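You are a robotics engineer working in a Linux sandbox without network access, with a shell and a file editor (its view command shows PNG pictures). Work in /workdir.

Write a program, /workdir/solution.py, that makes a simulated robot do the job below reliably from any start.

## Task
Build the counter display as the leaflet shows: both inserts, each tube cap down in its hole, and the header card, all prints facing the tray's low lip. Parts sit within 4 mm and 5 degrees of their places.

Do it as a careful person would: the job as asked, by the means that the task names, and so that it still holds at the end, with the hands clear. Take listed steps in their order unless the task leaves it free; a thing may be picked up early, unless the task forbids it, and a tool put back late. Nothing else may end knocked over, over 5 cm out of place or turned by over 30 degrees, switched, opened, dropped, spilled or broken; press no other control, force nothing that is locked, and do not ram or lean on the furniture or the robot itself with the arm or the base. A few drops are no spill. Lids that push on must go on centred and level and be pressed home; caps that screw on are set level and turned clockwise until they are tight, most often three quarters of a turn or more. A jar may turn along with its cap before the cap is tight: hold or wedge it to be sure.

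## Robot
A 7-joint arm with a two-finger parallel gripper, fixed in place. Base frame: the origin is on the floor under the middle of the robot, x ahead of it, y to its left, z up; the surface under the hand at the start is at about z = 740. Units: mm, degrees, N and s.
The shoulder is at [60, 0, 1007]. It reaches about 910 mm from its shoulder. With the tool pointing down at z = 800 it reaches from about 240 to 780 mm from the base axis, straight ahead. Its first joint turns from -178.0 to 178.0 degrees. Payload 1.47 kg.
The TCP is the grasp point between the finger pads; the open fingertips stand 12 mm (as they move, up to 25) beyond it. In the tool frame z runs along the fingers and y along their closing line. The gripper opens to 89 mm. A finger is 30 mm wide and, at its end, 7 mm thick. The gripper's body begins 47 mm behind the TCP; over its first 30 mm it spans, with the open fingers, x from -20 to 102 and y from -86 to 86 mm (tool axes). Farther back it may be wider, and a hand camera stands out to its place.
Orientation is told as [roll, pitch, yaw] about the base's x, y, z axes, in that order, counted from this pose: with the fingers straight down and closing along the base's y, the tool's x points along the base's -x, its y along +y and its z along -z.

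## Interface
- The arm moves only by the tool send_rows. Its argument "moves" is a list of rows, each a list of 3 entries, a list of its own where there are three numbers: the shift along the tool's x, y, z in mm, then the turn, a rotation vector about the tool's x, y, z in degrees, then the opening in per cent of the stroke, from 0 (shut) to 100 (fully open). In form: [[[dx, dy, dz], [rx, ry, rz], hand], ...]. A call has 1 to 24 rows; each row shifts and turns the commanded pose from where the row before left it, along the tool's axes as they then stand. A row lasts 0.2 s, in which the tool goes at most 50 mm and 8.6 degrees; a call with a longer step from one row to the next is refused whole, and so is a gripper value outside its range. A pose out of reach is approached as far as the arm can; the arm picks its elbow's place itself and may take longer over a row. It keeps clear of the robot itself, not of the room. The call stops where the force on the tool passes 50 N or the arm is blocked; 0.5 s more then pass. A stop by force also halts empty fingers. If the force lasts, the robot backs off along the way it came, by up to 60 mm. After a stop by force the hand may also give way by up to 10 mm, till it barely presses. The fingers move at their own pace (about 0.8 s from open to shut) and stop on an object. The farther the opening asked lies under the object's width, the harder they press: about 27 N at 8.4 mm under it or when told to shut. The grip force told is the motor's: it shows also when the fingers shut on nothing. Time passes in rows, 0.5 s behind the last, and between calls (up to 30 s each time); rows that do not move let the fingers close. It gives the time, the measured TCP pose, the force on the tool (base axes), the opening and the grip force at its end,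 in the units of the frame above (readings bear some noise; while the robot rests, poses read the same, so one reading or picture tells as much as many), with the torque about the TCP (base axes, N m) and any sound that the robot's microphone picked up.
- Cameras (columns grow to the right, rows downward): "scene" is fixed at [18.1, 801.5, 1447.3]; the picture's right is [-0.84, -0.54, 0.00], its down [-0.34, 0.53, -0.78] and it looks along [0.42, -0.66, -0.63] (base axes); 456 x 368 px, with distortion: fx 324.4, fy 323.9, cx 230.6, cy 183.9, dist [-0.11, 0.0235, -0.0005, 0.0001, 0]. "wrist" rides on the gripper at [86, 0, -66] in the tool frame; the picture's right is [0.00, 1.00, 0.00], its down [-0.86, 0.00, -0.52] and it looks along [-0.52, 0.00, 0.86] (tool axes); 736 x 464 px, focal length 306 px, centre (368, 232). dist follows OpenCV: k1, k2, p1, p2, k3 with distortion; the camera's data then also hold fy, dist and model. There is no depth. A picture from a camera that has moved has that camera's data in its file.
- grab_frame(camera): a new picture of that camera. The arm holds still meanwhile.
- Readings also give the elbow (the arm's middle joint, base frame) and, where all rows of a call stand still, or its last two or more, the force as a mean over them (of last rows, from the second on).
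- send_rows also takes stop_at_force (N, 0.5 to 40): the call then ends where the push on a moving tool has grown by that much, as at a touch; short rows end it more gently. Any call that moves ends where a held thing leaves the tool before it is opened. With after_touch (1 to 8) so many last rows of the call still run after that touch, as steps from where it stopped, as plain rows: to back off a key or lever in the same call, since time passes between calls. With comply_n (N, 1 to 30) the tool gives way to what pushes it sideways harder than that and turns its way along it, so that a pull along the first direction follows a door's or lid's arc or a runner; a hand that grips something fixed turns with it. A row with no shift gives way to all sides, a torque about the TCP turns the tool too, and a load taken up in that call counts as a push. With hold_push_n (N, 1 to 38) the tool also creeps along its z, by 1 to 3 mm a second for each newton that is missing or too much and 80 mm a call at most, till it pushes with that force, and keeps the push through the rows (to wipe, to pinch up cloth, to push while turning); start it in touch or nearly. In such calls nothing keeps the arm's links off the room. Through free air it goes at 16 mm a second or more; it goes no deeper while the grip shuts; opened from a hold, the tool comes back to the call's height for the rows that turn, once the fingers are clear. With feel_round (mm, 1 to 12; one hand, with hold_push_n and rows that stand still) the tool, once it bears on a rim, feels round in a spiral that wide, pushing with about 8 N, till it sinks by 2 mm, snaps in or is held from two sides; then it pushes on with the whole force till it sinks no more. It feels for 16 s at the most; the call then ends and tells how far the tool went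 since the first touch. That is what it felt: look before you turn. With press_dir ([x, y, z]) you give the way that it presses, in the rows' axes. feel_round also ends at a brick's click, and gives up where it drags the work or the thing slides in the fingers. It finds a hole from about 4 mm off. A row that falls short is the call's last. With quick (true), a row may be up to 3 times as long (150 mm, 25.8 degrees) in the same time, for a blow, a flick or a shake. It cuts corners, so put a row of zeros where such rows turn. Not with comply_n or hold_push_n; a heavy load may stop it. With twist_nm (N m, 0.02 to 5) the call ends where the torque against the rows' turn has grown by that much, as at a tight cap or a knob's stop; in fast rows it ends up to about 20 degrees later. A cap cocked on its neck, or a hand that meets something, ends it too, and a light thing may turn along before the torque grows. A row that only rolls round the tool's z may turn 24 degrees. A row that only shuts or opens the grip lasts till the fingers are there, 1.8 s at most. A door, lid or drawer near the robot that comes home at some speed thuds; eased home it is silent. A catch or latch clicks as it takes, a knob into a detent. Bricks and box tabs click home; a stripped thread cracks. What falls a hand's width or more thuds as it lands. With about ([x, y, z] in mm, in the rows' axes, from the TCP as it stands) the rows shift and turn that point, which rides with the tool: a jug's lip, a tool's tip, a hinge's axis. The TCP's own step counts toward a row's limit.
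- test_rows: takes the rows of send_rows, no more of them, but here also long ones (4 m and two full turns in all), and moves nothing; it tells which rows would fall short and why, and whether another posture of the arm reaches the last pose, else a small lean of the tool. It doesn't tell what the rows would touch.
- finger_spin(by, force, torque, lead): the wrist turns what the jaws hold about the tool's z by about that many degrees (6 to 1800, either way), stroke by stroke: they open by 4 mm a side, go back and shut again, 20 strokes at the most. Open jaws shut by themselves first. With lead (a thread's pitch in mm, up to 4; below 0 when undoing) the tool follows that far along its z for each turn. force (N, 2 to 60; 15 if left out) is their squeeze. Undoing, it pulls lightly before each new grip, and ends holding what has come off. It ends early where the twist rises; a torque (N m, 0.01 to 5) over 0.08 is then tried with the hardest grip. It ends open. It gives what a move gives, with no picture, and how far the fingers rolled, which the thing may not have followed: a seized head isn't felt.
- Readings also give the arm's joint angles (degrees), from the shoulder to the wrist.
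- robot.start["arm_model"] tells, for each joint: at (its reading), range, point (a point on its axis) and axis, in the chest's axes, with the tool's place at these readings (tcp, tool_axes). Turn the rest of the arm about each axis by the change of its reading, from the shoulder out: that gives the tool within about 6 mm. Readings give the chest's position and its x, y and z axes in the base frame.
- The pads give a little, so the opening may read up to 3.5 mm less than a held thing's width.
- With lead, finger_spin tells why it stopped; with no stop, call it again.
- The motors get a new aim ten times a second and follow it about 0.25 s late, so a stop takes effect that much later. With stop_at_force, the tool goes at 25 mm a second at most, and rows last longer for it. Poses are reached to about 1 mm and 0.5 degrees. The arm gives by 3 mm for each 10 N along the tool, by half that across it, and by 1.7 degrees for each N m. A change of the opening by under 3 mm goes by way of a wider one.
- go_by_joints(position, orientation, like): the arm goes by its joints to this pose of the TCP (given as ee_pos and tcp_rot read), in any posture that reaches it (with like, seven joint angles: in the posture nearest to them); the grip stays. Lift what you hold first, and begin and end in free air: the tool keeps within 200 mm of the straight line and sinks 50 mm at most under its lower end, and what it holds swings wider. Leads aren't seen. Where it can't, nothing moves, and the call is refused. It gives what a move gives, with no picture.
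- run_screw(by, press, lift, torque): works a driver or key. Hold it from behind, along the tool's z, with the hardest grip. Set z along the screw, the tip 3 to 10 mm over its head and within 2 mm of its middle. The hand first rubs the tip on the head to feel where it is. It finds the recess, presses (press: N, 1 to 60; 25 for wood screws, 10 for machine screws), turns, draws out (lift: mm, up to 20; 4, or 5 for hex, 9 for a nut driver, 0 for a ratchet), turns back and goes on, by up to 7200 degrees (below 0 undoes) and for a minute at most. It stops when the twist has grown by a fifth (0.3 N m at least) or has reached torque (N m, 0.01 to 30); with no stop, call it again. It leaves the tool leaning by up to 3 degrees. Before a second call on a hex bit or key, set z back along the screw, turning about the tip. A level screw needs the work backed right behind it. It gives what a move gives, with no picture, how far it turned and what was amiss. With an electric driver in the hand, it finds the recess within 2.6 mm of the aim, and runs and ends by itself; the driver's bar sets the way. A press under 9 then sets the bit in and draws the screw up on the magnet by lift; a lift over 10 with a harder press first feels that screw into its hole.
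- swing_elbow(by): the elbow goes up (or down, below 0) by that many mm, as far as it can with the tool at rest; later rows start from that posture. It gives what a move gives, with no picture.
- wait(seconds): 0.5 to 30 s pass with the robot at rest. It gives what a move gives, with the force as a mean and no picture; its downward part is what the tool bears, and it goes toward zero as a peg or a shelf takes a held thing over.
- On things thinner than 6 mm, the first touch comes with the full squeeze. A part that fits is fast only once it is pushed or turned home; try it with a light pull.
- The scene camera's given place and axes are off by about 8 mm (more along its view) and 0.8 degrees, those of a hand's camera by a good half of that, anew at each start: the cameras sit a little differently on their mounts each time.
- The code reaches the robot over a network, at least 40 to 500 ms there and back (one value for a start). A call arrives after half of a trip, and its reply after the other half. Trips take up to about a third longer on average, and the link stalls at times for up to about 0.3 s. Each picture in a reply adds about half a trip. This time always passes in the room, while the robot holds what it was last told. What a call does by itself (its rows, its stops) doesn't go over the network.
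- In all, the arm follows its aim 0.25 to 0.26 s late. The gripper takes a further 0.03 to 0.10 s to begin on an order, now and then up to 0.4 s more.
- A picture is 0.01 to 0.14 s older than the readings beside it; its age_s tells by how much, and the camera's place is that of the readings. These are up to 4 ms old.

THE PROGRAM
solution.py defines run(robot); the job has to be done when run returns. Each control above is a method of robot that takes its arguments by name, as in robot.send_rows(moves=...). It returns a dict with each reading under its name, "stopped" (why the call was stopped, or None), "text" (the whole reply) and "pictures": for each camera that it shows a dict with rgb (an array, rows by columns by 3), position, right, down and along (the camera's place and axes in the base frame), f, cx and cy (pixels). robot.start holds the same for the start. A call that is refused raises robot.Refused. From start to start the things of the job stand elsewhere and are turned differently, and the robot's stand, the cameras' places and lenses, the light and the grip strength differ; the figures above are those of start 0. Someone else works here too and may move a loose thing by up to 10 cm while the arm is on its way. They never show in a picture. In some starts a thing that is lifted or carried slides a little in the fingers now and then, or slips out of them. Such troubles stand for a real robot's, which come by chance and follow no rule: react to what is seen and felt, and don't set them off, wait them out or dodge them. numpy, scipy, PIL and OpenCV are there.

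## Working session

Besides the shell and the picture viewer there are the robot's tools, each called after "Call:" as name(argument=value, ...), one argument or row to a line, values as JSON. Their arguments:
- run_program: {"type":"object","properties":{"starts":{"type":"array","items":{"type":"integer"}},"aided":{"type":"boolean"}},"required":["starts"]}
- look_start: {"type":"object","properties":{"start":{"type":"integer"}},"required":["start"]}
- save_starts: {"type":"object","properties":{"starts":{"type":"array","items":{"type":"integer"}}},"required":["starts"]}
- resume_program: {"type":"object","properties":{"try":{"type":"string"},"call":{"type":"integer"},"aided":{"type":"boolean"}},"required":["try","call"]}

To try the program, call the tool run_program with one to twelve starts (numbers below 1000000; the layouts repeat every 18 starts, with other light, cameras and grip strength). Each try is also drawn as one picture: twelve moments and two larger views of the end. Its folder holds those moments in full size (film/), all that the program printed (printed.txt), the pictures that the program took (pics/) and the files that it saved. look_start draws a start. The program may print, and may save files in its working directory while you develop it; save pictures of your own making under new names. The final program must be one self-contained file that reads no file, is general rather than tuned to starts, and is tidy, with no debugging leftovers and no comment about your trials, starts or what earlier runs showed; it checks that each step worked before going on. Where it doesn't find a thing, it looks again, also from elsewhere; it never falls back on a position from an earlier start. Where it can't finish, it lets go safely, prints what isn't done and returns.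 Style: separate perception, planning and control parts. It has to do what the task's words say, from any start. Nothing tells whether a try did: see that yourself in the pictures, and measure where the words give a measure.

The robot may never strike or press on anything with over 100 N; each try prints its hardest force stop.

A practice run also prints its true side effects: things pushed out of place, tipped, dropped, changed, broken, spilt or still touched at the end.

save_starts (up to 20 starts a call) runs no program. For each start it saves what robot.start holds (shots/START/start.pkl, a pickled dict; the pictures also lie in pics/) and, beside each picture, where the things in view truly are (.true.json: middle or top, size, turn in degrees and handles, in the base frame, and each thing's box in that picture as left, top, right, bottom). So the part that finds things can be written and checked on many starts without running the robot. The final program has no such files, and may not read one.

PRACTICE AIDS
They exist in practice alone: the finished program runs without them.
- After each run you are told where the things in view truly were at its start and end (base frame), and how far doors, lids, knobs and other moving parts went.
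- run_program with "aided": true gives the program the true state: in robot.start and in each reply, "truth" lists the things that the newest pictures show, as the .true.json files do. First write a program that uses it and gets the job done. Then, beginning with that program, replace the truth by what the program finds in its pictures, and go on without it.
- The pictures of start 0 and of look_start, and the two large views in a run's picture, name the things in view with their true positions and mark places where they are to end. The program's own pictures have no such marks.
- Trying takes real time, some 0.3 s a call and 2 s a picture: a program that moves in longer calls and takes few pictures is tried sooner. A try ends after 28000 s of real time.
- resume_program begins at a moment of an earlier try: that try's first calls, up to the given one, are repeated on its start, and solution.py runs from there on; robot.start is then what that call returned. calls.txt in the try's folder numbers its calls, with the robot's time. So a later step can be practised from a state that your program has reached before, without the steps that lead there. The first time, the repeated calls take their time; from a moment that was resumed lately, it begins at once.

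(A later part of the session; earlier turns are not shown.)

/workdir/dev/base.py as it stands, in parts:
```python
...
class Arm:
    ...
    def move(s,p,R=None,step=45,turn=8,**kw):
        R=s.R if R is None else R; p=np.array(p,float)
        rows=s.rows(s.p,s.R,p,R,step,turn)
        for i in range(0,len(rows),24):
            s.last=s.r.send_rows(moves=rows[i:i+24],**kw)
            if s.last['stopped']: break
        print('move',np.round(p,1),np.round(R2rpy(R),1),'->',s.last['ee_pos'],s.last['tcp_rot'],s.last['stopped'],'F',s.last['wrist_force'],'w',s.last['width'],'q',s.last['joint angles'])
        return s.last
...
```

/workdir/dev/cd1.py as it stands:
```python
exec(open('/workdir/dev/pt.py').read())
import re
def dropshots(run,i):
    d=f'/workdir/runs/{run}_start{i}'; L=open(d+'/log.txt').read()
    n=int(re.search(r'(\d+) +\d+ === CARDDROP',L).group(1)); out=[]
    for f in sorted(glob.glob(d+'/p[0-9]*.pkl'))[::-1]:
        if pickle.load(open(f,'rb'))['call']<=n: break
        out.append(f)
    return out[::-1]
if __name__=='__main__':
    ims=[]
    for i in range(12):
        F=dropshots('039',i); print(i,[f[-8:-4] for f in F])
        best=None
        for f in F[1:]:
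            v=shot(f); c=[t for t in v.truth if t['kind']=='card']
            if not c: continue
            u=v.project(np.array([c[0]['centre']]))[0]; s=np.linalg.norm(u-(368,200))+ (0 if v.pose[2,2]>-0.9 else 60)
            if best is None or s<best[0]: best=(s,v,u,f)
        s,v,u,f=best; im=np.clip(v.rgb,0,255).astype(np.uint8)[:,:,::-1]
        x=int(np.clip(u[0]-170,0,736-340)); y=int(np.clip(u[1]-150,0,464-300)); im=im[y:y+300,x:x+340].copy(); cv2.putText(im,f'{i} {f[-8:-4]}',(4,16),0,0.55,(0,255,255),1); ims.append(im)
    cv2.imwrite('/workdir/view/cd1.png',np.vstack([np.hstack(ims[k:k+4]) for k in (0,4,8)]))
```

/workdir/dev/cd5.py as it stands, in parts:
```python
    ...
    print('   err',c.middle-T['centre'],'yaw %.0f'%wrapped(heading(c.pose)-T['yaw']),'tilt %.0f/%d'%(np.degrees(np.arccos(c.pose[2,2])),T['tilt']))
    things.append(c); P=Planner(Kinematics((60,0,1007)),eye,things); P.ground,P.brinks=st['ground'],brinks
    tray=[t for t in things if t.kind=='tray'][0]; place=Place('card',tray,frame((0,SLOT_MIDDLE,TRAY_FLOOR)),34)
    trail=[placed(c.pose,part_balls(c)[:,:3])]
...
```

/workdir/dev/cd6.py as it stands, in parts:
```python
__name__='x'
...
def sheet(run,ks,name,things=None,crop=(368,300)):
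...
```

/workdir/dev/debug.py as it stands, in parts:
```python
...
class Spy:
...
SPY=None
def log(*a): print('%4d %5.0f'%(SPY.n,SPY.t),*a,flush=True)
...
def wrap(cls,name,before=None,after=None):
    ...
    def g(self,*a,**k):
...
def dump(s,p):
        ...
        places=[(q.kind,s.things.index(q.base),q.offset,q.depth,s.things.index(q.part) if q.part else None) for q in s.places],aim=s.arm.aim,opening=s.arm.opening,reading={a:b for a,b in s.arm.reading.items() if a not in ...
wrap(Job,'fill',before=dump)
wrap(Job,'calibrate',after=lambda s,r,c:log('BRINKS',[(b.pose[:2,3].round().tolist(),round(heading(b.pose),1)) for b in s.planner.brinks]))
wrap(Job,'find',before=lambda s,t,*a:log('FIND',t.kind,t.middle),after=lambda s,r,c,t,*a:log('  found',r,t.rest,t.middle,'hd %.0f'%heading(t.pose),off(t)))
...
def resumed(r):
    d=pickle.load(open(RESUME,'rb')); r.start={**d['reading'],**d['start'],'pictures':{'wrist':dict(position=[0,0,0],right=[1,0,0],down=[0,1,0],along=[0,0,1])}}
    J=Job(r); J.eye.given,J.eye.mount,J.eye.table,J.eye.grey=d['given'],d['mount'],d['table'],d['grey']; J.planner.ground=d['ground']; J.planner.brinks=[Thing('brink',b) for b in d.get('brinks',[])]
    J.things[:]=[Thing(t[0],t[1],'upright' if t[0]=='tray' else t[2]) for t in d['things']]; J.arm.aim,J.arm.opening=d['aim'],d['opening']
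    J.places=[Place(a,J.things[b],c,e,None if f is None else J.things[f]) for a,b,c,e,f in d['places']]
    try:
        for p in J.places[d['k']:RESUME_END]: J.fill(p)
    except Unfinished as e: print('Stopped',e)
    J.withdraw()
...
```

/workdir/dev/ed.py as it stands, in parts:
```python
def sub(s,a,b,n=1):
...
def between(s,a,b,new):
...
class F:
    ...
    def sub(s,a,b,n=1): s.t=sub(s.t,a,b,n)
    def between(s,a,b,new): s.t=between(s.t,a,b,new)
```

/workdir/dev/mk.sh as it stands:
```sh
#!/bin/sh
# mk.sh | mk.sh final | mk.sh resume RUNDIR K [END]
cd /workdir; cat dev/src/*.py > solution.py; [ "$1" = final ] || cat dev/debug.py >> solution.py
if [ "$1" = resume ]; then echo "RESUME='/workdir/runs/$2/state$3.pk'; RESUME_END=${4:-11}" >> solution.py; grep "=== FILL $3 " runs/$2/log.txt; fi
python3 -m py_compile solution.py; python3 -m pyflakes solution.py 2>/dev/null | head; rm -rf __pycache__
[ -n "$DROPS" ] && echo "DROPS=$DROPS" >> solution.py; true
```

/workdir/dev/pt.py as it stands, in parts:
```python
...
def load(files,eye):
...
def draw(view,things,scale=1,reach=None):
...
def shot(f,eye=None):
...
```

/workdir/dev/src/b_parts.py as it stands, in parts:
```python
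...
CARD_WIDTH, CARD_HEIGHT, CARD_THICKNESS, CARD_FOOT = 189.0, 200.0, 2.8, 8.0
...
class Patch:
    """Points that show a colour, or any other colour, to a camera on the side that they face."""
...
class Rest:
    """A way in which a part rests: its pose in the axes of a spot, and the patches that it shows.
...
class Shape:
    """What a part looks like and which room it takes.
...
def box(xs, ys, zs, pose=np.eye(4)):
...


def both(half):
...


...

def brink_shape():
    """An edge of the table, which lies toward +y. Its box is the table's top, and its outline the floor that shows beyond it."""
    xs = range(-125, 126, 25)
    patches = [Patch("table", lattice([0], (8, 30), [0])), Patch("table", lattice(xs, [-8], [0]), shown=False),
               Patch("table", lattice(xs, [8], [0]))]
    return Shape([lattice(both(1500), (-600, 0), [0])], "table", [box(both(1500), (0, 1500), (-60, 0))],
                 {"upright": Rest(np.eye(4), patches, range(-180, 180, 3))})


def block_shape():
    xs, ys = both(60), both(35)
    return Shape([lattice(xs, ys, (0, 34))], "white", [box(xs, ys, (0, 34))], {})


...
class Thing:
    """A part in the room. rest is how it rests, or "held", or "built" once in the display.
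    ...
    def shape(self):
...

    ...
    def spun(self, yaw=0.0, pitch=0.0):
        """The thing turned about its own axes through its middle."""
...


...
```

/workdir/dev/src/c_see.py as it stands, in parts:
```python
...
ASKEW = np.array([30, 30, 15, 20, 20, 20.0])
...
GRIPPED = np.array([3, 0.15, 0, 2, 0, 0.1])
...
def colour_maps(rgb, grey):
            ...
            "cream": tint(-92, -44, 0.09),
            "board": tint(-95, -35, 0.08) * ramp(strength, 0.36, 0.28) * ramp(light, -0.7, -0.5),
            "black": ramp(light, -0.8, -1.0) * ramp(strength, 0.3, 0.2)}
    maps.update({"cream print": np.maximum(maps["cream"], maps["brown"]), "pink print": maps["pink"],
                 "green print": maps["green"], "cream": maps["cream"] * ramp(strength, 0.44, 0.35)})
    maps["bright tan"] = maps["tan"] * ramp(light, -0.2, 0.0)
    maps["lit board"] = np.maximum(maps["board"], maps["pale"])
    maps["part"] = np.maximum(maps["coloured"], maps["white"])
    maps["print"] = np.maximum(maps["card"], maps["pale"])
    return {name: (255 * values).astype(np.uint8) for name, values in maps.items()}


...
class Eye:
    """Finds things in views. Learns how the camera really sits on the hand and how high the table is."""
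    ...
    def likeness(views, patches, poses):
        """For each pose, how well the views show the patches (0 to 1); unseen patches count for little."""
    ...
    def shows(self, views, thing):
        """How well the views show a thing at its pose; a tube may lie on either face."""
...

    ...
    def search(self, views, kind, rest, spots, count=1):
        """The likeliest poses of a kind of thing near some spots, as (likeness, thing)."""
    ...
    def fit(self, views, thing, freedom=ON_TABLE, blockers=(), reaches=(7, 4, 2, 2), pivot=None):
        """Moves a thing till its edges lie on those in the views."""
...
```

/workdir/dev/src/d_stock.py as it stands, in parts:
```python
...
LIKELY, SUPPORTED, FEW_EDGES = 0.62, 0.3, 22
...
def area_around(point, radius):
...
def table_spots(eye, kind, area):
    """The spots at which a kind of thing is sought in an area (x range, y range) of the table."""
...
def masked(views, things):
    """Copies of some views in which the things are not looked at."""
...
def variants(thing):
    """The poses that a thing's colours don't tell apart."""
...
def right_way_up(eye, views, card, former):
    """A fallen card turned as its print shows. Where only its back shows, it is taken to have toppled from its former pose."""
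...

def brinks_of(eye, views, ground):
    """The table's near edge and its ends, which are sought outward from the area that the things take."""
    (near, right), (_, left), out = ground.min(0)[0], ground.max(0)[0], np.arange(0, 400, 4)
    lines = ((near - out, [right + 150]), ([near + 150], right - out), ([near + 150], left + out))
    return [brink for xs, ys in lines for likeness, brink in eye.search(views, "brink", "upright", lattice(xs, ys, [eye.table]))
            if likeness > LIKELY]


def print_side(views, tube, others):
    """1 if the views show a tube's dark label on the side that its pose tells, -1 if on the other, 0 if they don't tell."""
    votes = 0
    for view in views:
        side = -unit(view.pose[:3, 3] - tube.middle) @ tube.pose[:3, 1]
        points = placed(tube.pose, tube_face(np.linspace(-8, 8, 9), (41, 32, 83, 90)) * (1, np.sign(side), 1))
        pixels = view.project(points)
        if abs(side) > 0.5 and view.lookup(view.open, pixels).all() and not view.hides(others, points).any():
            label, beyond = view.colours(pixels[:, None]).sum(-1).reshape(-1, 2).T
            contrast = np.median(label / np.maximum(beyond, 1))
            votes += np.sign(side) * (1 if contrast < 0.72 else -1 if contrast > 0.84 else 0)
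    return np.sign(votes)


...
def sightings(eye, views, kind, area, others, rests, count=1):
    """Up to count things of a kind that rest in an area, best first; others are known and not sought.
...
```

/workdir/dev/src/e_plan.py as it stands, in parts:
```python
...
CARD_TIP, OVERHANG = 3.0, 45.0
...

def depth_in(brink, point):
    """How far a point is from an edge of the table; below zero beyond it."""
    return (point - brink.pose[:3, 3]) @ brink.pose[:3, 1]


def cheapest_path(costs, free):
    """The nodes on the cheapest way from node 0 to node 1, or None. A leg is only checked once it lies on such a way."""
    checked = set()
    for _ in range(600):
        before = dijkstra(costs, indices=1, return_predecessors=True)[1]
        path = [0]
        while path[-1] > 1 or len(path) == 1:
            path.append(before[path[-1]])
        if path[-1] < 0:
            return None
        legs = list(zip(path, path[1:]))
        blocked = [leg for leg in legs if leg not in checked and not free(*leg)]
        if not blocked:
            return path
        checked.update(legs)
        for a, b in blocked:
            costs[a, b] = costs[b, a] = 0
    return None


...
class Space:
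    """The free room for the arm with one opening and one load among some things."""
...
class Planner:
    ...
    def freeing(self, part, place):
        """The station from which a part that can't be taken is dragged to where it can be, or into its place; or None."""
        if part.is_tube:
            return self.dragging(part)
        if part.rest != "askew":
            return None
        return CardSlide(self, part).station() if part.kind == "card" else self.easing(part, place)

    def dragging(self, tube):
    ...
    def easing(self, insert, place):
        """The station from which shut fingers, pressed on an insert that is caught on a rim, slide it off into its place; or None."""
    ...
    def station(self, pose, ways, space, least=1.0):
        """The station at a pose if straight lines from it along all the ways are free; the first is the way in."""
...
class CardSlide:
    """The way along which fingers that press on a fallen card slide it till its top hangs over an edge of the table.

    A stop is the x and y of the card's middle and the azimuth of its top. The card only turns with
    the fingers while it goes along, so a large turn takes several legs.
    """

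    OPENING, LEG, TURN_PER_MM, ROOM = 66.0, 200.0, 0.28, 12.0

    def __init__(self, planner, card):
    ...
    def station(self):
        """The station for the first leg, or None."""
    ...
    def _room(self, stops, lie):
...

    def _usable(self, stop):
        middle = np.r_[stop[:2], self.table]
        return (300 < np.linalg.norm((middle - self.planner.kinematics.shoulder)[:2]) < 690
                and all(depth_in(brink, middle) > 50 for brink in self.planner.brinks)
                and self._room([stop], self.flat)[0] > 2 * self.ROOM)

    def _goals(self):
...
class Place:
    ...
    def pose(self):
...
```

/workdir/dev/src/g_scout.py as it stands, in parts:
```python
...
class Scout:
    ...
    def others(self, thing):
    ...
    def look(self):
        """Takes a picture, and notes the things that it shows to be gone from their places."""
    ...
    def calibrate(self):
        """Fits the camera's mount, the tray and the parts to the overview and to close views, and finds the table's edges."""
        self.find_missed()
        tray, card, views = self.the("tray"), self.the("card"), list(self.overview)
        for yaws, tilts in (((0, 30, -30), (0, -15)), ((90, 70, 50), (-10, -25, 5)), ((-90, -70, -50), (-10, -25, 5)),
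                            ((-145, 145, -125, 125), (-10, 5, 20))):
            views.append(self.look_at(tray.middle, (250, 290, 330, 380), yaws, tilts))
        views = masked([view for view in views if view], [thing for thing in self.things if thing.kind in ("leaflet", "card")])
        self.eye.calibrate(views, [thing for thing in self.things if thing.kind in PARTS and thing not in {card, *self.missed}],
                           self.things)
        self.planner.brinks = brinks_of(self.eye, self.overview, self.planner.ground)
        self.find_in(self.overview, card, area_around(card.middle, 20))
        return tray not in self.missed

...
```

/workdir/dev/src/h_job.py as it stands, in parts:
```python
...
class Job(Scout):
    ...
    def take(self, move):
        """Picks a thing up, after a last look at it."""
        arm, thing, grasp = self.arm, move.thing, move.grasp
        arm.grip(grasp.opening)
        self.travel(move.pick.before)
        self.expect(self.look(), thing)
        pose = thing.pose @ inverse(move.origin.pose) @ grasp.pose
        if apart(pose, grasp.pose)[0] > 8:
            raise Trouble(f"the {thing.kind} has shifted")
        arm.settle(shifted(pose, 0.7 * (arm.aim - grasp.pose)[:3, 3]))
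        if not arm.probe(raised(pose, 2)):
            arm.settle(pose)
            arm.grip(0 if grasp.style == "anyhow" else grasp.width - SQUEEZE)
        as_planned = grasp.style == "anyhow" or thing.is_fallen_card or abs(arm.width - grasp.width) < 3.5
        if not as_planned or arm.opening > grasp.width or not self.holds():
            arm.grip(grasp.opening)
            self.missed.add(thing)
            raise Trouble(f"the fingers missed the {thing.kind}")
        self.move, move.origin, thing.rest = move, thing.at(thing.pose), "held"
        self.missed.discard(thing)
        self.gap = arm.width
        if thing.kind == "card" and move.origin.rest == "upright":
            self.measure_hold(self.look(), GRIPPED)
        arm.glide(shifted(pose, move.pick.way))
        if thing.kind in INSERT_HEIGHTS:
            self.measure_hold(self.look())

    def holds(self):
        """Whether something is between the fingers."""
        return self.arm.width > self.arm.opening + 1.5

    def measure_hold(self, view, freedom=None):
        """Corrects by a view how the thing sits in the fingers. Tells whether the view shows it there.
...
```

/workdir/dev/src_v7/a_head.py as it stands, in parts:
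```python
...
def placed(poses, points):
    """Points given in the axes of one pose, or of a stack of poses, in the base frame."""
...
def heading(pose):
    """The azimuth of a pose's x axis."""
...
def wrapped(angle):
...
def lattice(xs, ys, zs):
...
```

View /workdir/view/a.png

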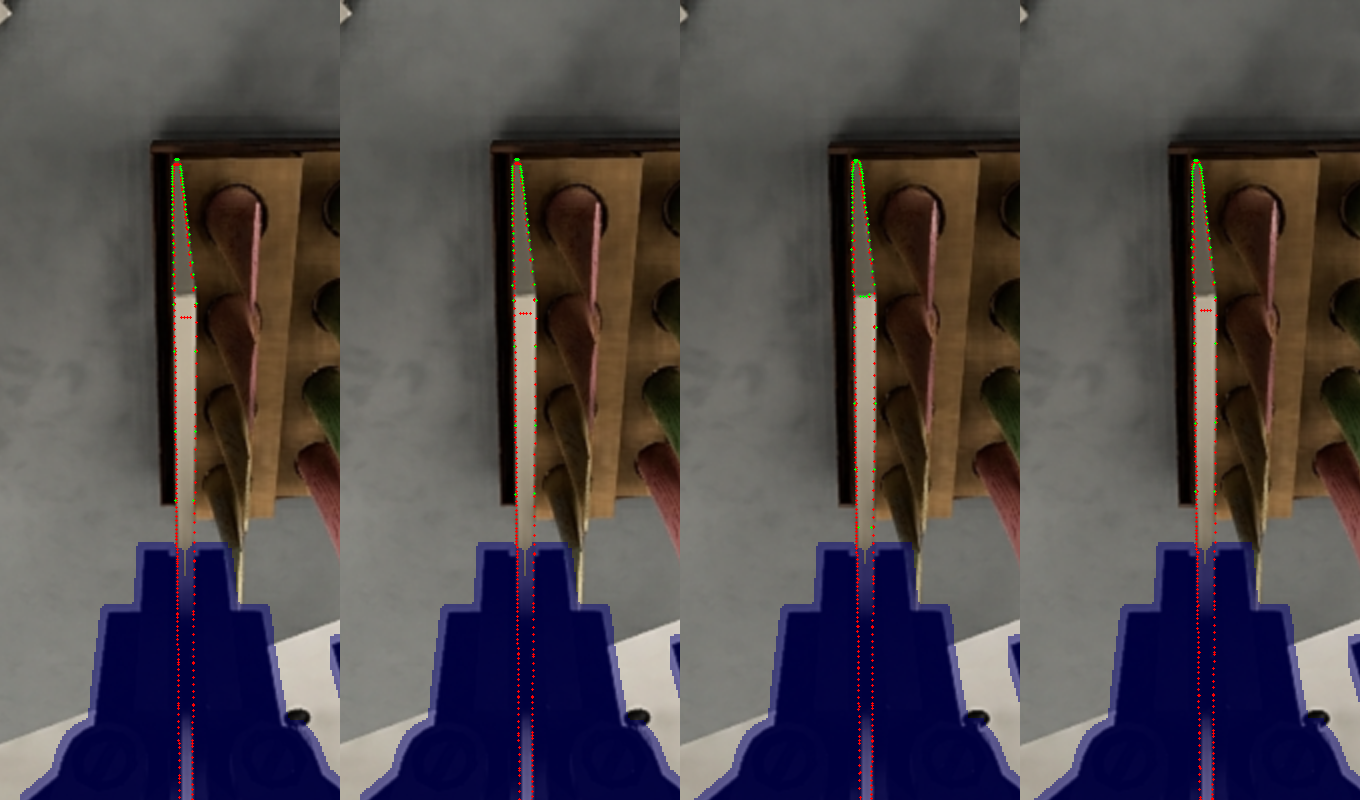

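```bash
cd /workdir; python3 - <<'E'
p='dev/debug.py'; s=open(p).read()
s=s.replace("wrap(Job,'fill',before=dump)","""wrap(Job,'fill',before=dump)
wrap(Job,'find_card',before=lambda s,v,c,a:len(s.places) and (log('  find_card p%03d'%(SPY.k-1),len(v)),pickle.dump(dict(k=SPY.k,n=len(v),pose=c.pose,rest=c.rest,area=a,brinks=[b.pose for b in s.planner.brinks],things=[(x.kind,x.pose,x.rest) for x in s.others(c)]),open('fc%03d.pk'%SPY.k,'wb'))))""")
open(p,'w').write(s)
E
cat > dev/cd7.py <<'E'
exec(open('/workdir/dev/cd6.py').read())
def case(run,last,n=4):
    F=[f'/workdir/runs/{run}/p{k:03d}.pkl' for k in range(last-n+1,last+1)]
    v0=shot(F[0]); eye=v0.eye; views=[shot(f,eye) for f in F]
    st=pickle.load(open(f'/workdir/runs/{run}/state10.pk','rb'))
    brinks=[Thing('brink',b) for b in st['brinks']] if 'brinks' in st else brinks_of(eye,[shot(f'/workdir/runs/{run}/p{k:03d}.pkl',eye) for k in range(7)],st['ground'])
    T=[t for v in views for t in v.truth if t['kind']=='card'][-1]
    return eye,views,brinks,T,[t for t in v0.things if t.kind!='card'],v0.get('card')
def cerr(c,T): return 'err %s yaw %.0f tilt %.0f/%d'%(c.middle-T['centre'],wrapped(heading(c.pose)-T['yaw']),np.degrees(np.arccos(c.pose[2,2])),T['tilt'])
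E
grep -n "p0[89][0-9]\|p10[0-9]" runs/041_start5/log.txt | tail -12 | cut -c1-100; python3 - <<'E'
import pickle,glob
for r in ('041_start5','041_start4'):
    print(r,[(f[-7:-4],pickle.load(open(f,'rb'))['call']) for f in sorted(glob.glob(f'/workdir/runs/{r}/p[0-9]*.pkl'))[-22:]])
E
```

```text
215: 671  1032   display p080 True (np.int64(257), np.float64(0.85)) moved [-0.   0.1] [ 0.2 -0.5  0
243: 814  1405   hold p105 True 0.96 [  0.8   0.1 -10.4   0.1  -0.2   0. ] err [-0.2  0.5 -8.6  0.1]
244: 814  1405   display p105 True (np.int64(173), np.float64(0.76)) moved [-0.1 -0.4] [ 0.1 -0.9  0
248: 828  1418   hold p106 True 0.95 [ 0.5 -0.1  0.6 -0.  -0.1  0. ] err [-0.5  0.2 -8.4  0.1] tilt 
249: 828  1418   display p106 True (np.int64(179), np.float64(0.77)) moved [-0.2 -0.1] [-0.1 -1.   0
254: 856  1447   hold p107 True 0.99 [-0.6  0.2  0.9  0.1  0.2  0. ] err [-0.3 -0.  -6.7  0.1] tilt 
255: 856  1447   display p107 True (np.int64(172), np.float64(0.78)) moved [0.3 0.2] [ 0.2 -0.8  0.4
260: 874  1466   hold p108 True 0.97 [-0.   0.   0.3  0.   0.  -0. ] err [-0.2 -0.1 -6.6  0. ] tilt 
261: 874  1466   display p108 True (np.int64(173), np.float64(0.78)) moved [-0.1 -0.4] [ 0.1 -1.2  0
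265: 886  1478   hold p109 True 0.93 [ 0.1 -0.2  0.3 -0.1 -0.   0. ] err [-0.4  0.6 -6.3  0.1] tilt 
266: 886  1478   display p109 True (np.int64(178), np.float64(0.8)) moved [0.2 0.4] [ 0.3 -0.8  0.4 
041_start5 [('089', 733), ('090', 737), ('091', 741), ('092', 745), ('093', 755), ('094', 759), ('095', 763), ('096', 767), ('097', 772), ('098', 776), ('099', 780), ('100', 784), ('101', 788), ('102', 792), ('103', 796), ('104', 802), ('105', 814), ('106', 828), ('107', 856), ('108', 874), ('109', 886), ('110', 904)]
041_start4 [('104', 869), ('105', 880), ('106', 884), ('107', 888), ('108', 892), ('109', 902), ('110', 906), ('111', 910), ('112', 914), ('113', 924), ('114', 928), ('115', 932), ('116', 936), ('117', 946), ('118', 950), ('119', 954), ('120', 958), ('121', 963), ('122', 974), ('123', 978), ('124', 982), ('125', 987)]
```

```bash
cd /workdir; cat > /tmp/t.py <<'E'
exec(open('/workdir/dev/cd7.py').read())
for run,last in (('041_start5',96),('041_start4',120),('041_start3',79)):
    eye,views,brinks,T,things,c0=case(run,last); print(run,T['centre'],T['yaw'],c0.middle)
    others=[o for o in things if o.kind!='block']
    clear=masked(masked(views,brinks),[o for o in others if o.kind=='leaflet'])
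    for l,r in eye.search(clear,'card','askew',table_spots(eye,'card',area_around(c0.middle,190)),4):
        print('  rough %.2f'%l,cerr(r,T))
        for v in variants(r):
            f=eye.fit(clear,v,ASKEW,others,(10,7,4,2,2)); print('      ',cerr(f.thing,T),f.count,'%.2f like %.2f'%(f.share,eye.shows(clear,f.thing)))
    if last==120: cv2.imwrite('/workdir/view/a.png',np.vstack([np.hstack([cv2.resize(draw(v,[]),None,fx=.45,fy=.45) for v in clear]),np.hstack([cv2.resize(cv2.cvtColor(v.maps['print'],cv2.COLOR_GRAY2BGR),None,fx=.45,fy=.45) for v in clear])]))
    if last==79: cv2.imwrite('/workdir/view/a.png',np.vstack([cv2.imread('/workdir/view/a.png'),np.hstack([cv2.resize(cv2.cvtColor(v.maps['print'],cv2.COLOR_GRAY2BGR),None,fx=.45,fy=.45) for v in clear]),np.hstack([cv2.resize(cv2.cvtColor(np.maximum(v.maps['print'],v.maps['board']),cv2.COLOR_GRAY2BGR),None,fx=.45,fy=.45) for v in clear])]))
E
python3 /tmp/t.py
```

```text
041_start5 [312.0, -345.0, 741.0] 90.0 [ 309.22 -344.7   740.38]
  rough 0.90 err [-179.09  123.6    24.05] yaw 157 tilt 47/90
       err [-178.04  122.65   23.16] yaw 157 tilt 48/90 1 0.05 like 0.90
       err [-179.09  123.6    24.05] yaw 84 tilt 73/90 0 0.00 like 0.86
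  rough 0.90 err [-168.35 -165.73   24.73] yaw 166 tilt 36/90
       err [-168.7  -166.76   24.67] yaw 166 tilt 36/90 1 0.01 like 0.89
       err [-132.05 -187.99    3.3 ] yaw 63 tilt 113/90 14 0.19 like 0.73
  rough 0.90 err [ -96.06 -189.5    25.1 ] yaw -111 tilt 57/90
       err [ -98.46 -184.32   36.72] yaw -94 tilt 51/90 48 0.30 like 0.75
       err [-121.29 -129.26  -24.53] yaw 166 tilt 114/90 7 0.03 like 0.59
  rough 0.89 err [-131.6  -189.57   50.11] yaw -122 tilt 78/90
       err [-140.2  -177.31   36.29] yaw -114 tilt 86/90 3 0.02 like 0.50
       err [-116.36 -174.27   38.53] yaw 165 tilt 101/90 46 0.28 like 0.65
041_start4 [318.0, -342.0, 741.0] 95.0 [ 314.16 -341.88  740.48]
  rough 0.93 err [ -69.57 -188.61   58.84] yaw -176 tilt 44/90
       err [ -69.74 -190.42   58.86] yaw -172 tilt 45/90 15 0.21 like 0.92
       err [ -56.81 -213.13   54.59] yaw 92 tilt 110/90 77 0.65 like 0.89
  rough 0.91 err [-181.55  108.54   -3.75] yaw 122 tilt 35/90
       err [-180.93  108.14   -6.96] yaw 127 tilt 39/90 13 0.25 like 0.87
       err [-174.5   102.06    9.92] yaw 67 tilt 68/90 10 0.16 like 0.71
  rough 0.91 err [-188.01  120.      1.82] yaw 120 tilt 42/90
       err [-188.21  118.89   -1.11] yaw 125 tilt 45/90 18 0.39 like 0.87
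       err [-181.97  111.74   13.25] yaw 62 tilt 66/90 16 0.31 like 0.87
  rough 0.91 err [ -76.12 -187.95   85.25] yaw -174 tilt 31/90
       err [ -79.66 -190.45   85.13] yaw -179 tilt 31/90 16 0.24 like 0.89
       err [ -74.92 -188.45   80.4 ] yaw 80 tilt 97/90 35 0.47 like 0.78
041_start3 [694.0, 149.0, 824.0] -101.0 [678.34 228.74 848.22]
  rough 0.70 err [-83.08  86.96 -77.89] yaw 18 tilt 21/34
       err [ -89.02   91.33 -104.99] yaw 28 tilt 54/34 17 0.06 like 0.53
       err [-97.4   66.14 -58.97] yaw -54 tilt 78/34 58 0.18 like 0.64
  rough 0.70 err [-53.84  75.37 -43.57] yaw -177 tilt 20/34
       err [-49.7   72.61 -41.17] yaw -177 tilt 19/34 16 0.06 like 0.66
       err [-53.38  78.97 -41.24] yaw 69 tilt 97/34 21 0.08 like 0.63
  rough 0.70 err [-57.81  72.89 -61.66] yaw -155 tilt 10/34
       err [-65.8  106.12 -70.81] yaw -153 tilt 16/34 11 0.06 like 0.62
       err [-38.75  67.62 -34.57] yaw 157 tilt 71/34 20 0.06 like 0.59
  rough 0.69 err [-89.5   64.57 -45.75] yaw 1 tilt 19/34
       err [-87.09  64.73 -47.98] yaw 1 tilt 18/34 66 0.23 like 0.62
       err [-81.23  55.23 -46.21] yaw -101 tilt 93/34 46 0.17 like 0.55
```

View /workdir/view/a.png

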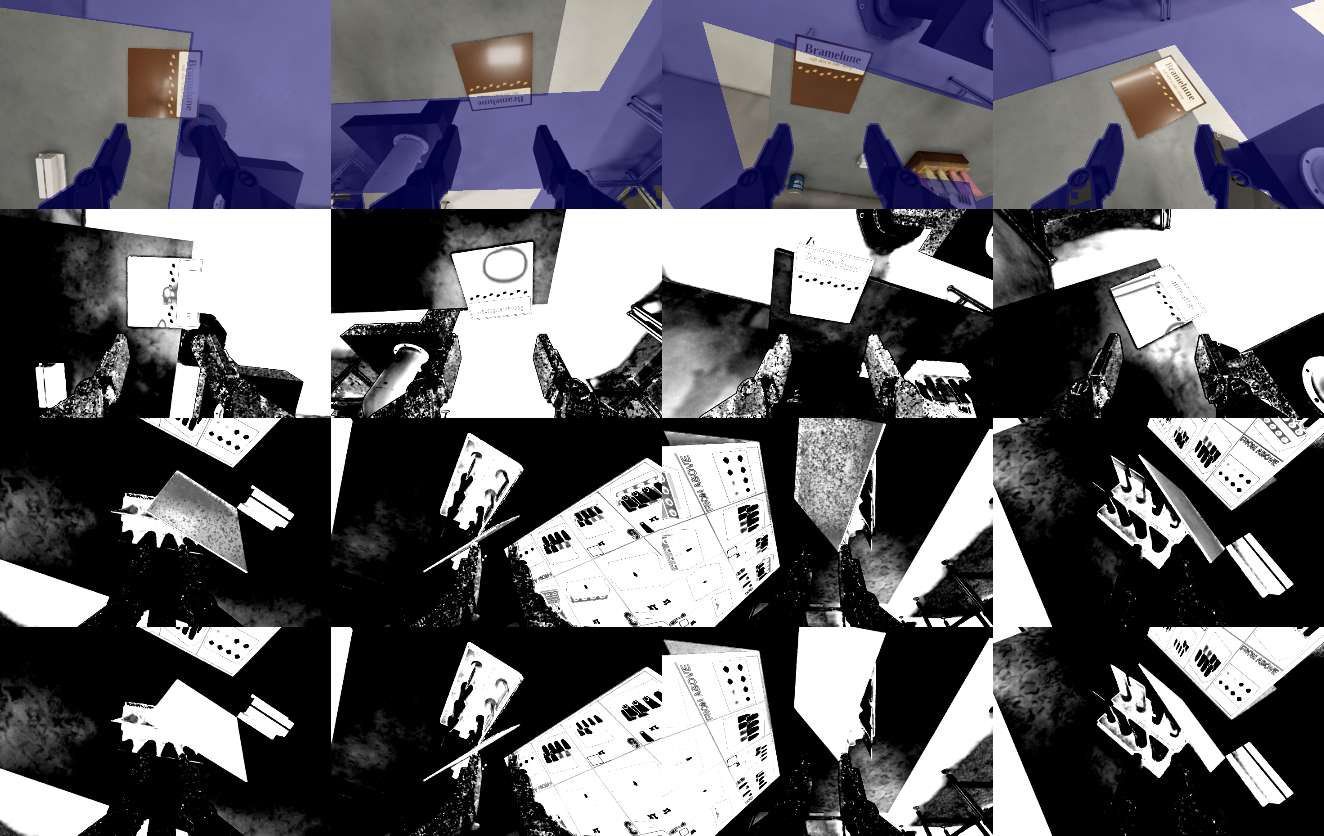

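```bash
cd /workdir; python3 - <<'E'
exec(open('/workdir/dev/ed.py').read())
with F('c_see') as f:
    f.sub('''maps["print"] = np.maximum(maps["card"], maps["pale"])''','''maps["print"] = np.maximum(maps["card"], maps["lit board"])''')
with F('b_parts') as f:
    f.between('def brink_shape():','def block_shape():','''def brink_shape():
    """A stretch of the table's edge. The table lies toward +y, and the box is its top."""
    xs = range(-200, 201, 40)
    patches = [Patch("table", lattice([0], (8, 30), [0])), Patch("table", lattice(xs, [-8], [0]), shown=False),
               Patch("table", lattice(xs, [8], [0]))]
    return Shape([lattice(both(200), (0, 25), [0])], "table", [box(both(1500), (0, 1500), (-60, 0))],
                 {"upright": Rest(np.eye(4), patches, range(-120, -59, 3))})


''')
with F('d_stock') as f:
    f.between('def brinks_of(','def print_side(','''def brink_of(eye, views, ground):
    """The table's near edge, which is sought from the area that the things take toward the robot; or None."""
    near, right = ground.min(0)[0]
    found = eye.search(views, "brink", "upright", lattice(near - np.arange(0, 400, 4), [right + 200], [eye.table]))
    return next((eye.fit(views, brink).thing for likeness, brink in found if likeness > LIKELY), None)


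''')
E
grep -n "brinks" dev/src/*.py; cat dev/ed.py
cat > /tmp/t.py <<'E'
exec(open('/workdir/dev/cd1.py').read().split("if __name__")[0])
for d in sorted(glob.glob('/workdir/runs/039_start*')+glob.glob('/workdir/runs/040_start*')):
    st=pickle.load(open(d+'/state10.pk','rb')) if glob.glob(d+'/state10.pk') else None
    if st is None: continue
    eye=Eye(); eye.mount,eye.table,eye.grey,eye.given=st['mount'],st['table'],st['grey'],st['given']
    over=[shot(f'{d}/p{k:03d}.pkl',eye) for k in range(7)]; g=st['ground']; b=brink_of(eye,over,g)
    f=eye.fit(over,b); print(d[-9:],b.pose[:2,3].round(1),'%.2f'%heading(b.pose),f.count,'%.2f'%f.share,'ground',g.min(0)[0].round(),g.max(0)[0].round())
E
python3 /tmp/t.py
```

```text
dev/src/e_plan.py:387:        self.ground, self.brinks = None, []
dev/src/e_plan.py:488:        brinks = sorted(self.brinks, key=lambda brink: depth_in(brink, card.middle))[:1]
dev/src/e_plan.py:489:        things = [thing for thing in self.things if thing is not real] + brinks
dev/src/e_plan.py:490:        space = Space(self.kinematics, self.eye.table - 35 * len(brinks), things, grasp.opening)
dev/src/e_plan.py:680:                and all(depth_in(brink, middle) > 50 for brink in self.planner.brinks)
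dev/src/e_plan.py:685:        stops = [np.r_[middle[:2], heading(brink.pose) - 90] for brink in self.planner.brinks
dev/src/e_plan.py:704:            if point[2] < max(self.table + 8, points[:, 2].min() + 3) and all(depth_in(brink, spot) > 40 for brink in planner.brinks
dev/src/g_scout.py:137:        self.planner.brinks = brinks_of(self.eye, self.overview, self.planner.ground)
dev/src/g_scout.py:223:        for found in sightings(self.eye, masked(views, self.planner.brinks), card.kind, area, self.others(card), ["askew"]):
def sub(s,a,b,n=1):
    assert s.count(a)>=1,('missing',a)
    assert n==0 or s.count(a)==n,(a,s.count(a))
    return s.replace(a,b)
def between(s,a,b,new):
    i=s.index(a); j=s.index(b,i) if b else len(s)
    return s[:i]+new+s[j:]
class F:
    def __init__(s,name): s.p='/workdir/dev/'+(name if '.' in name else 'src/'+name+'.py')
    def __enter__(s): s.t=open(s.p).read(); return s
    def __exit__(s,e,*a):
        if e is None: open(s.p,'w').write(s.t)
    def sub(s,a,b,n=1): s.t=sub(s.t,a,b,n)
    def between(s,a,b,new): s.t=between(s.t,a,b,new)
39_start0 [ 206.2 -201.7] -89.90 174 0.34 ground [ 237. -395.] [877. 556.]
39_start1 [ 355.5 -238.2] -90.02 223 0.28 ground [ 390. -436.] [1046.  562.]
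9_start10 [ 405.3 -156.3] -90.01 231 0.22 ground [ 427. -355.] [1106.  595.]
9_start11 [ 355.3 -244.4] -90.05 241 0.30 ground [ 419. -438.] [1036.  501.]
39_start2 [ 355.4 -202.5] -90.03 234 0.29 ground [ 382. -400.] [1030.  497.]
39_start3 [ 355.5 -115.9] -90.03 226 0.24 ground [ 378. -315.] [1053.  648.]
39_start4 [ 256.1 -145.3] -89.90 214 0.34 ground [ 283. -347.] [911. 588.]
39_start5 [ 255.7 -144.6] -89.91 201 0.33 ground [ 287. -349.] [888. 616.]
39_start6 [ 206.2 -151.2] -90.08 173 0.31 ground [ 266. -347.] [910. 594.]
39_start7 [ 305.6 -206.4] -89.71 207 0.32 ground [ 352. -403.] [967. 634.]
39_start8 [ 405.2 -202.2] -90.02 271 0.25 ground [ 454. -399.] [1078.  528.]
39_start9 [ 305.6 -109.5] -89.83 180 0.25 ground [ 348. -310.] [963. 663.]
```

```bash
cd /workdir; python3 - <<'E'
exec(open('/workdir/dev/ed.py').read())
with F('e_plan') as f:
    f.between('def depth_in(','def cheapest_path(','')
    f.sub("self.ground, self.brinks = None, []","self.ground = self.brink = None")
    f.sub('''        brinks = sorted(self.brinks, key=lambda brink: depth_in(brink, card.middle))[:1]
        things = [thing for thing in self.things if thing is not real] + brinks
        space = Space(self.kinematics, self.eye.table - 35 * len(brinks), things, grasp.opening)
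''','''        things = [thing for thing in (*self.things, self.brink) if thing not in (real, None)]
        space = Space(self.kinematics, self.eye.table - 35 * (self.brink is not None), things, grasp.opening)
''')
    f.sub('''        if part.rest != "askew":
            return None
        return CardSlide(self, part).station() if part.kind == "card" else self.easing(part, place)
''','''        if part.is_fallen_card:
            return self.brink and CardSlide(self, part).station()
        return self.easing(part, place) if part.rest == "askew" else None
''')
    f.sub('''    def _usable(self, stop):
        middle = np.r_[stop[:2], self.table]
        return (300 < np.linalg.norm((middle - self.planner.kinematics.shoulder)[:2]) < 690
                and all(depth_in(brink, middle) > 50 for brink in self.planner.brinks)
                and self._room([stop], self.flat)[0] > 2 * self.ROOM)
''','''    def _inland(self, point):
        """Whether a point is well behind the table's edge, and not far to either side of the things."""
        brink, sides = self.planner.brink.pose, self.planner.ground[:, 0, 1]
        return (point[:2] - brink[:2, 3]) @ brink[:2, 1] > 40 and sides.min() - 50 < point[1] < sides.max() + 50

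    def _usable(self, stop):
        return (300 < np.linalg.norm(stop[:2] - self.planner.kinematics.shoulder[:2]) < 690 and self._inland(stop)
                and self._room([stop], self.flat)[0] > 2 * self.ROOM)
''')
    f.sub('''        stops = [np.r_[middle[:2], heading(brink.pose) - 90] for brink in self.planner.brinks
                 for middle in placed(brink.pose, lattice(range(-1000, 1000, 50), [CARD_HEIGHT / 2 - OVERHANG], [0]))]
''','''        brink = self.planner.brink.pose
        middles = placed(brink, lattice(range(-1000, 1000, 40), [CARD_HEIGHT / 2 - OVERHANG], [0]))
        stops = [np.r_[middle[:2], heading(brink) - 90] for middle in middles]
''')
    f.sub('''            if point[2] < max(self.table + 8, points[:, 2].min() + 3) and all(depth_in(brink, spot) > 40 for brink in planner.brinks
                                                                             for spot in (point, there)):
''','''            if point[2] < max(self.table + 8, points[:, 2].min() + 3) and self._inland(point) and self._inland(there):
''')
    f.sub("till its top hangs over an edge of the table.","till its top hangs over the table's edge.")
with F('g_scout') as f:
    f.sub("self.planner.brinks = brinks_of(","self.planner.brink = brink_of(")
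    f.sub("and finds the table's edges.","and finds the table's edge.")
    f.sub('''        for found in sightings(self.eye, masked(views, self.planner.brinks), card.kind, area, self.others(card), ["askew"]):
''','''        area = np.clip(area, self.planner.ground.min(0).T - 20, self.planner.ground.max(0).T + 60)
        for found in sightings(self.eye, views, card.kind, area, self.others(card), ["askew"]):
''')
with F('h_job') as f:
    f.sub('''            self.measure_hold(self.look())

    def holds''','''            self.measure_hold(self.look())
        elif move.origin.is_fallen_card:
            self.measure_hold(self.look(), GRIPPED)

    def holds''')
with F('debug.py') as f:
    f.sub("brinks=[b.pose for b in s.planner.brinks],","brink=s.planner.brink and s.planner.brink.pose,ground2=s.planner.ground,",0)
    f.sub("J.planner.brinks=[Thing('brink',b) for b in d.get('brinks',[])]","J.planner.brink=Thing('brink',d['brink']) if 'brink' in d else None")
    f.sub("log('BRINKS',[(b.pose[:2,3].round().tolist(),round(heading(b.pose),1)) for b in s.planner.brinks])","log('BRINK',s.planner.brink and (s.planner.brink.pose[:2,3],'%.1f'%heading(s.planner.brink.pose)))")
with F('cd7.py') as f:
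    f.between("    brinks=[Thing","    T=[t","    brinks=st['ground']\n")
E
grep -n "ground2" dev/debug.py | cut -c1-60; sed -i 's/ground2=s.planner.ground,things=\[(x.kind,x.pose,x.rest) for x in s.things\]/things=[(x.kind,x.pose,x.rest) for x in s.things]/' dev/debug.py; dev/mk.sh
cat > dev/cd8.py <<'E'
exec(open('/workdir/dev/cd7.py').read())
def find(eye,views,ground,things,c0,R=190):
    area=np.clip(area_around(c0.middle,R),ground.min(0).T-20,ground.max(0).T+60)
    found=sightings(eye,views,'card',area,things,['askew'])
    return found and right_way_up(eye,views,found[0],c0.pose)
if sys.argv[1]=='a': cases=[('041_start5',k) for k in (96,92,88,84,76,70)]+[('041_start4',k) for k in(120,116,112,108)]+[('041_start3',79)]
else: cases=[(f'039_start{i}',int(dropshots('039',i)[-8][-7:-4])) for i in range(12)]
for run,last in cases:
    eye,views,ground,T,things,c0=case(run,last); t0=time.time(); c=find(eye,views,ground,things,c0)
    print(run,last,c and cerr(c,T),'%.0fs'%(time.time()-t0),flush=True)
E
(python3 dev/cd8.py a > /tmp/a.txt 2>&1 &); python3 dev/cd8.py b; sleep 5; cat /tmp/a.txt
```

```text
50:    pickle.dump(dict(k=k,start=st,given=s.eye.given,mount
53:wrap(Job,'find_card',before=lambda s,v,c,a:len(s.places) 
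039_start0 73 err [-0.    0.    0.92] yaw -0 tilt 78/78 19s
039_start1 74 err [ 0.08 -0.23  1.15] yaw -0 tilt 79/79 13s
039_start2 81 err [-0.59 -0.29  0.77] yaw -180 tilt 112/68 18s
039_start3 74 err [-0.65  0.07  0.56] yaw -0 tilt 55/55 16s
039_start4 87 err [ 0.02 -0.3  -0.11] yaw -0 tilt 38/38 11s
039_start5 69 err [ 0.08  0.34 -0.21] yaw 0 tilt 90/90 16s
039_start6 107 err [ 0.58 -1.27 -1.58] yaw 0 tilt 91/91 12s
039_start7 70 err [0.12 0.49 1.02] yaw 0 tilt 48/48 15s
039_start8 72 err [-0.44 -0.02  0.69] yaw 180 tilt 146/34 16s
039_start9 106 err [0.22 0.53 1.18] yaw 0 tilt 90/90 19s
039_start10 85 err [ 0.34 -0.2   0.52] yaw 0 tilt 72/72 17s
039_start11 77 err [-0.07 -0.32  0.73] yaw 0 tilt 90/90 15s
041_start5 96 err [-0.49  0.2   0.54] yaw -0 tilt 90/90 19s
041_start5 92 err [-0.   -0.41  0.41] yaw 0 tilt 90/90 18s
041_start5 88 err [-0.05 -0.36 -0.16] yaw 0 tilt 90/90 10s
041_start5 84 err [ 0.93  0.16 -0.02] yaw -0 tilt 90/90 11s
041_start5 76 err [ 0.23  0.28 -0.93] yaw 0 tilt 88/88 14s
041_start5 70 err [-0.16  0.13 -0.08] yaw 0 tilt 54/55 20s
041_start4 120 err [-0.13 -0.14 -0.33] yaw -0 tilt 90/90 21s
041_start4 116 err [ 0.08  0.32 -0.07] yaw 0 tilt 89/90 21s
041_start4 112 err [ 0.6  -0.5  -0.38] yaw -0 tilt 90/90 21s
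041_start4 108 err [0.39 0.17 0.07] yaw 0 tilt 90/90 21s
041_start3 79 err [-0.04 -0.17 -0.18] yaw 0 tilt 34/34 9s
```

```bash
cd /workdir; cat > /tmp/t.py <<'E'
exec(open('/workdir/dev/cd8.py').read().split("if sys.argv")[0])
ims=[]
for i in (2,8):
    last=int(dropshots('039',i)[-8][-7:-4])
    eye,views,ground,T,things,c0=case(f'039_start{i}',last); c=find(eye,views,ground,things,c0)
    h=shot(dropshots('039',i)[0]).held
    print(i,heading(c0.pose),heading(h.pose),T['yaw'])
    _, brown, _, _, header, _ = c.shape.rests["upright"].patches
    for yaw in (0,180):
        for pitch in (0,180):
            f=c.spun(yaw,pitch); print('  ',cerr(f,T),eye.likeness(views,[brown,header],f.pose[None]),f.pose[:3,0]@c0.pose[:3,0])
    ims.append(sheet(f'039_start{i}',range(last-3,last+1),'',crop=(330,250)))
cv2.imwrite('/workdir/view/a.png',np.vstack(ims))
E
python3 /tmp/t.py
```

```text
2 -98.46968911967267 -177.76967105334953 171.0
   err [-0.59 -0.29  0.77] yaw -180 tilt 112/68 [0.35] 0.0024548146265213036
   err [-0.59 -0.29  0.77] yaw 0 tilt 68/68 [0.35] -0.0024548146265214133
   err [-0.59 -0.29  0.77] yaw 0 tilt 112/68 [0.18] -0.0024548146265212486
   err [-0.59 -0.29  0.77] yaw -180 tilt 68/68 [0.18] 0.002454814626521139
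8 -83.57690541383256 -174.9768919625879 179.0
   err [-0.44 -0.02  0.69] yaw 180 tilt 146/34 [0.35] 0.13029941989996113
   err [-0.44 -0.02  0.69] yaw -0 tilt 34/34 [0.35] -0.1302994198999612
   err [-0.44 -0.02  0.69] yaw -0 tilt 146/34 [0.18] -0.13029941989996102
   err [-0.44 -0.02  0.69] yaw 180 tilt 34/34 [0.18] 0.13029941989996097
```

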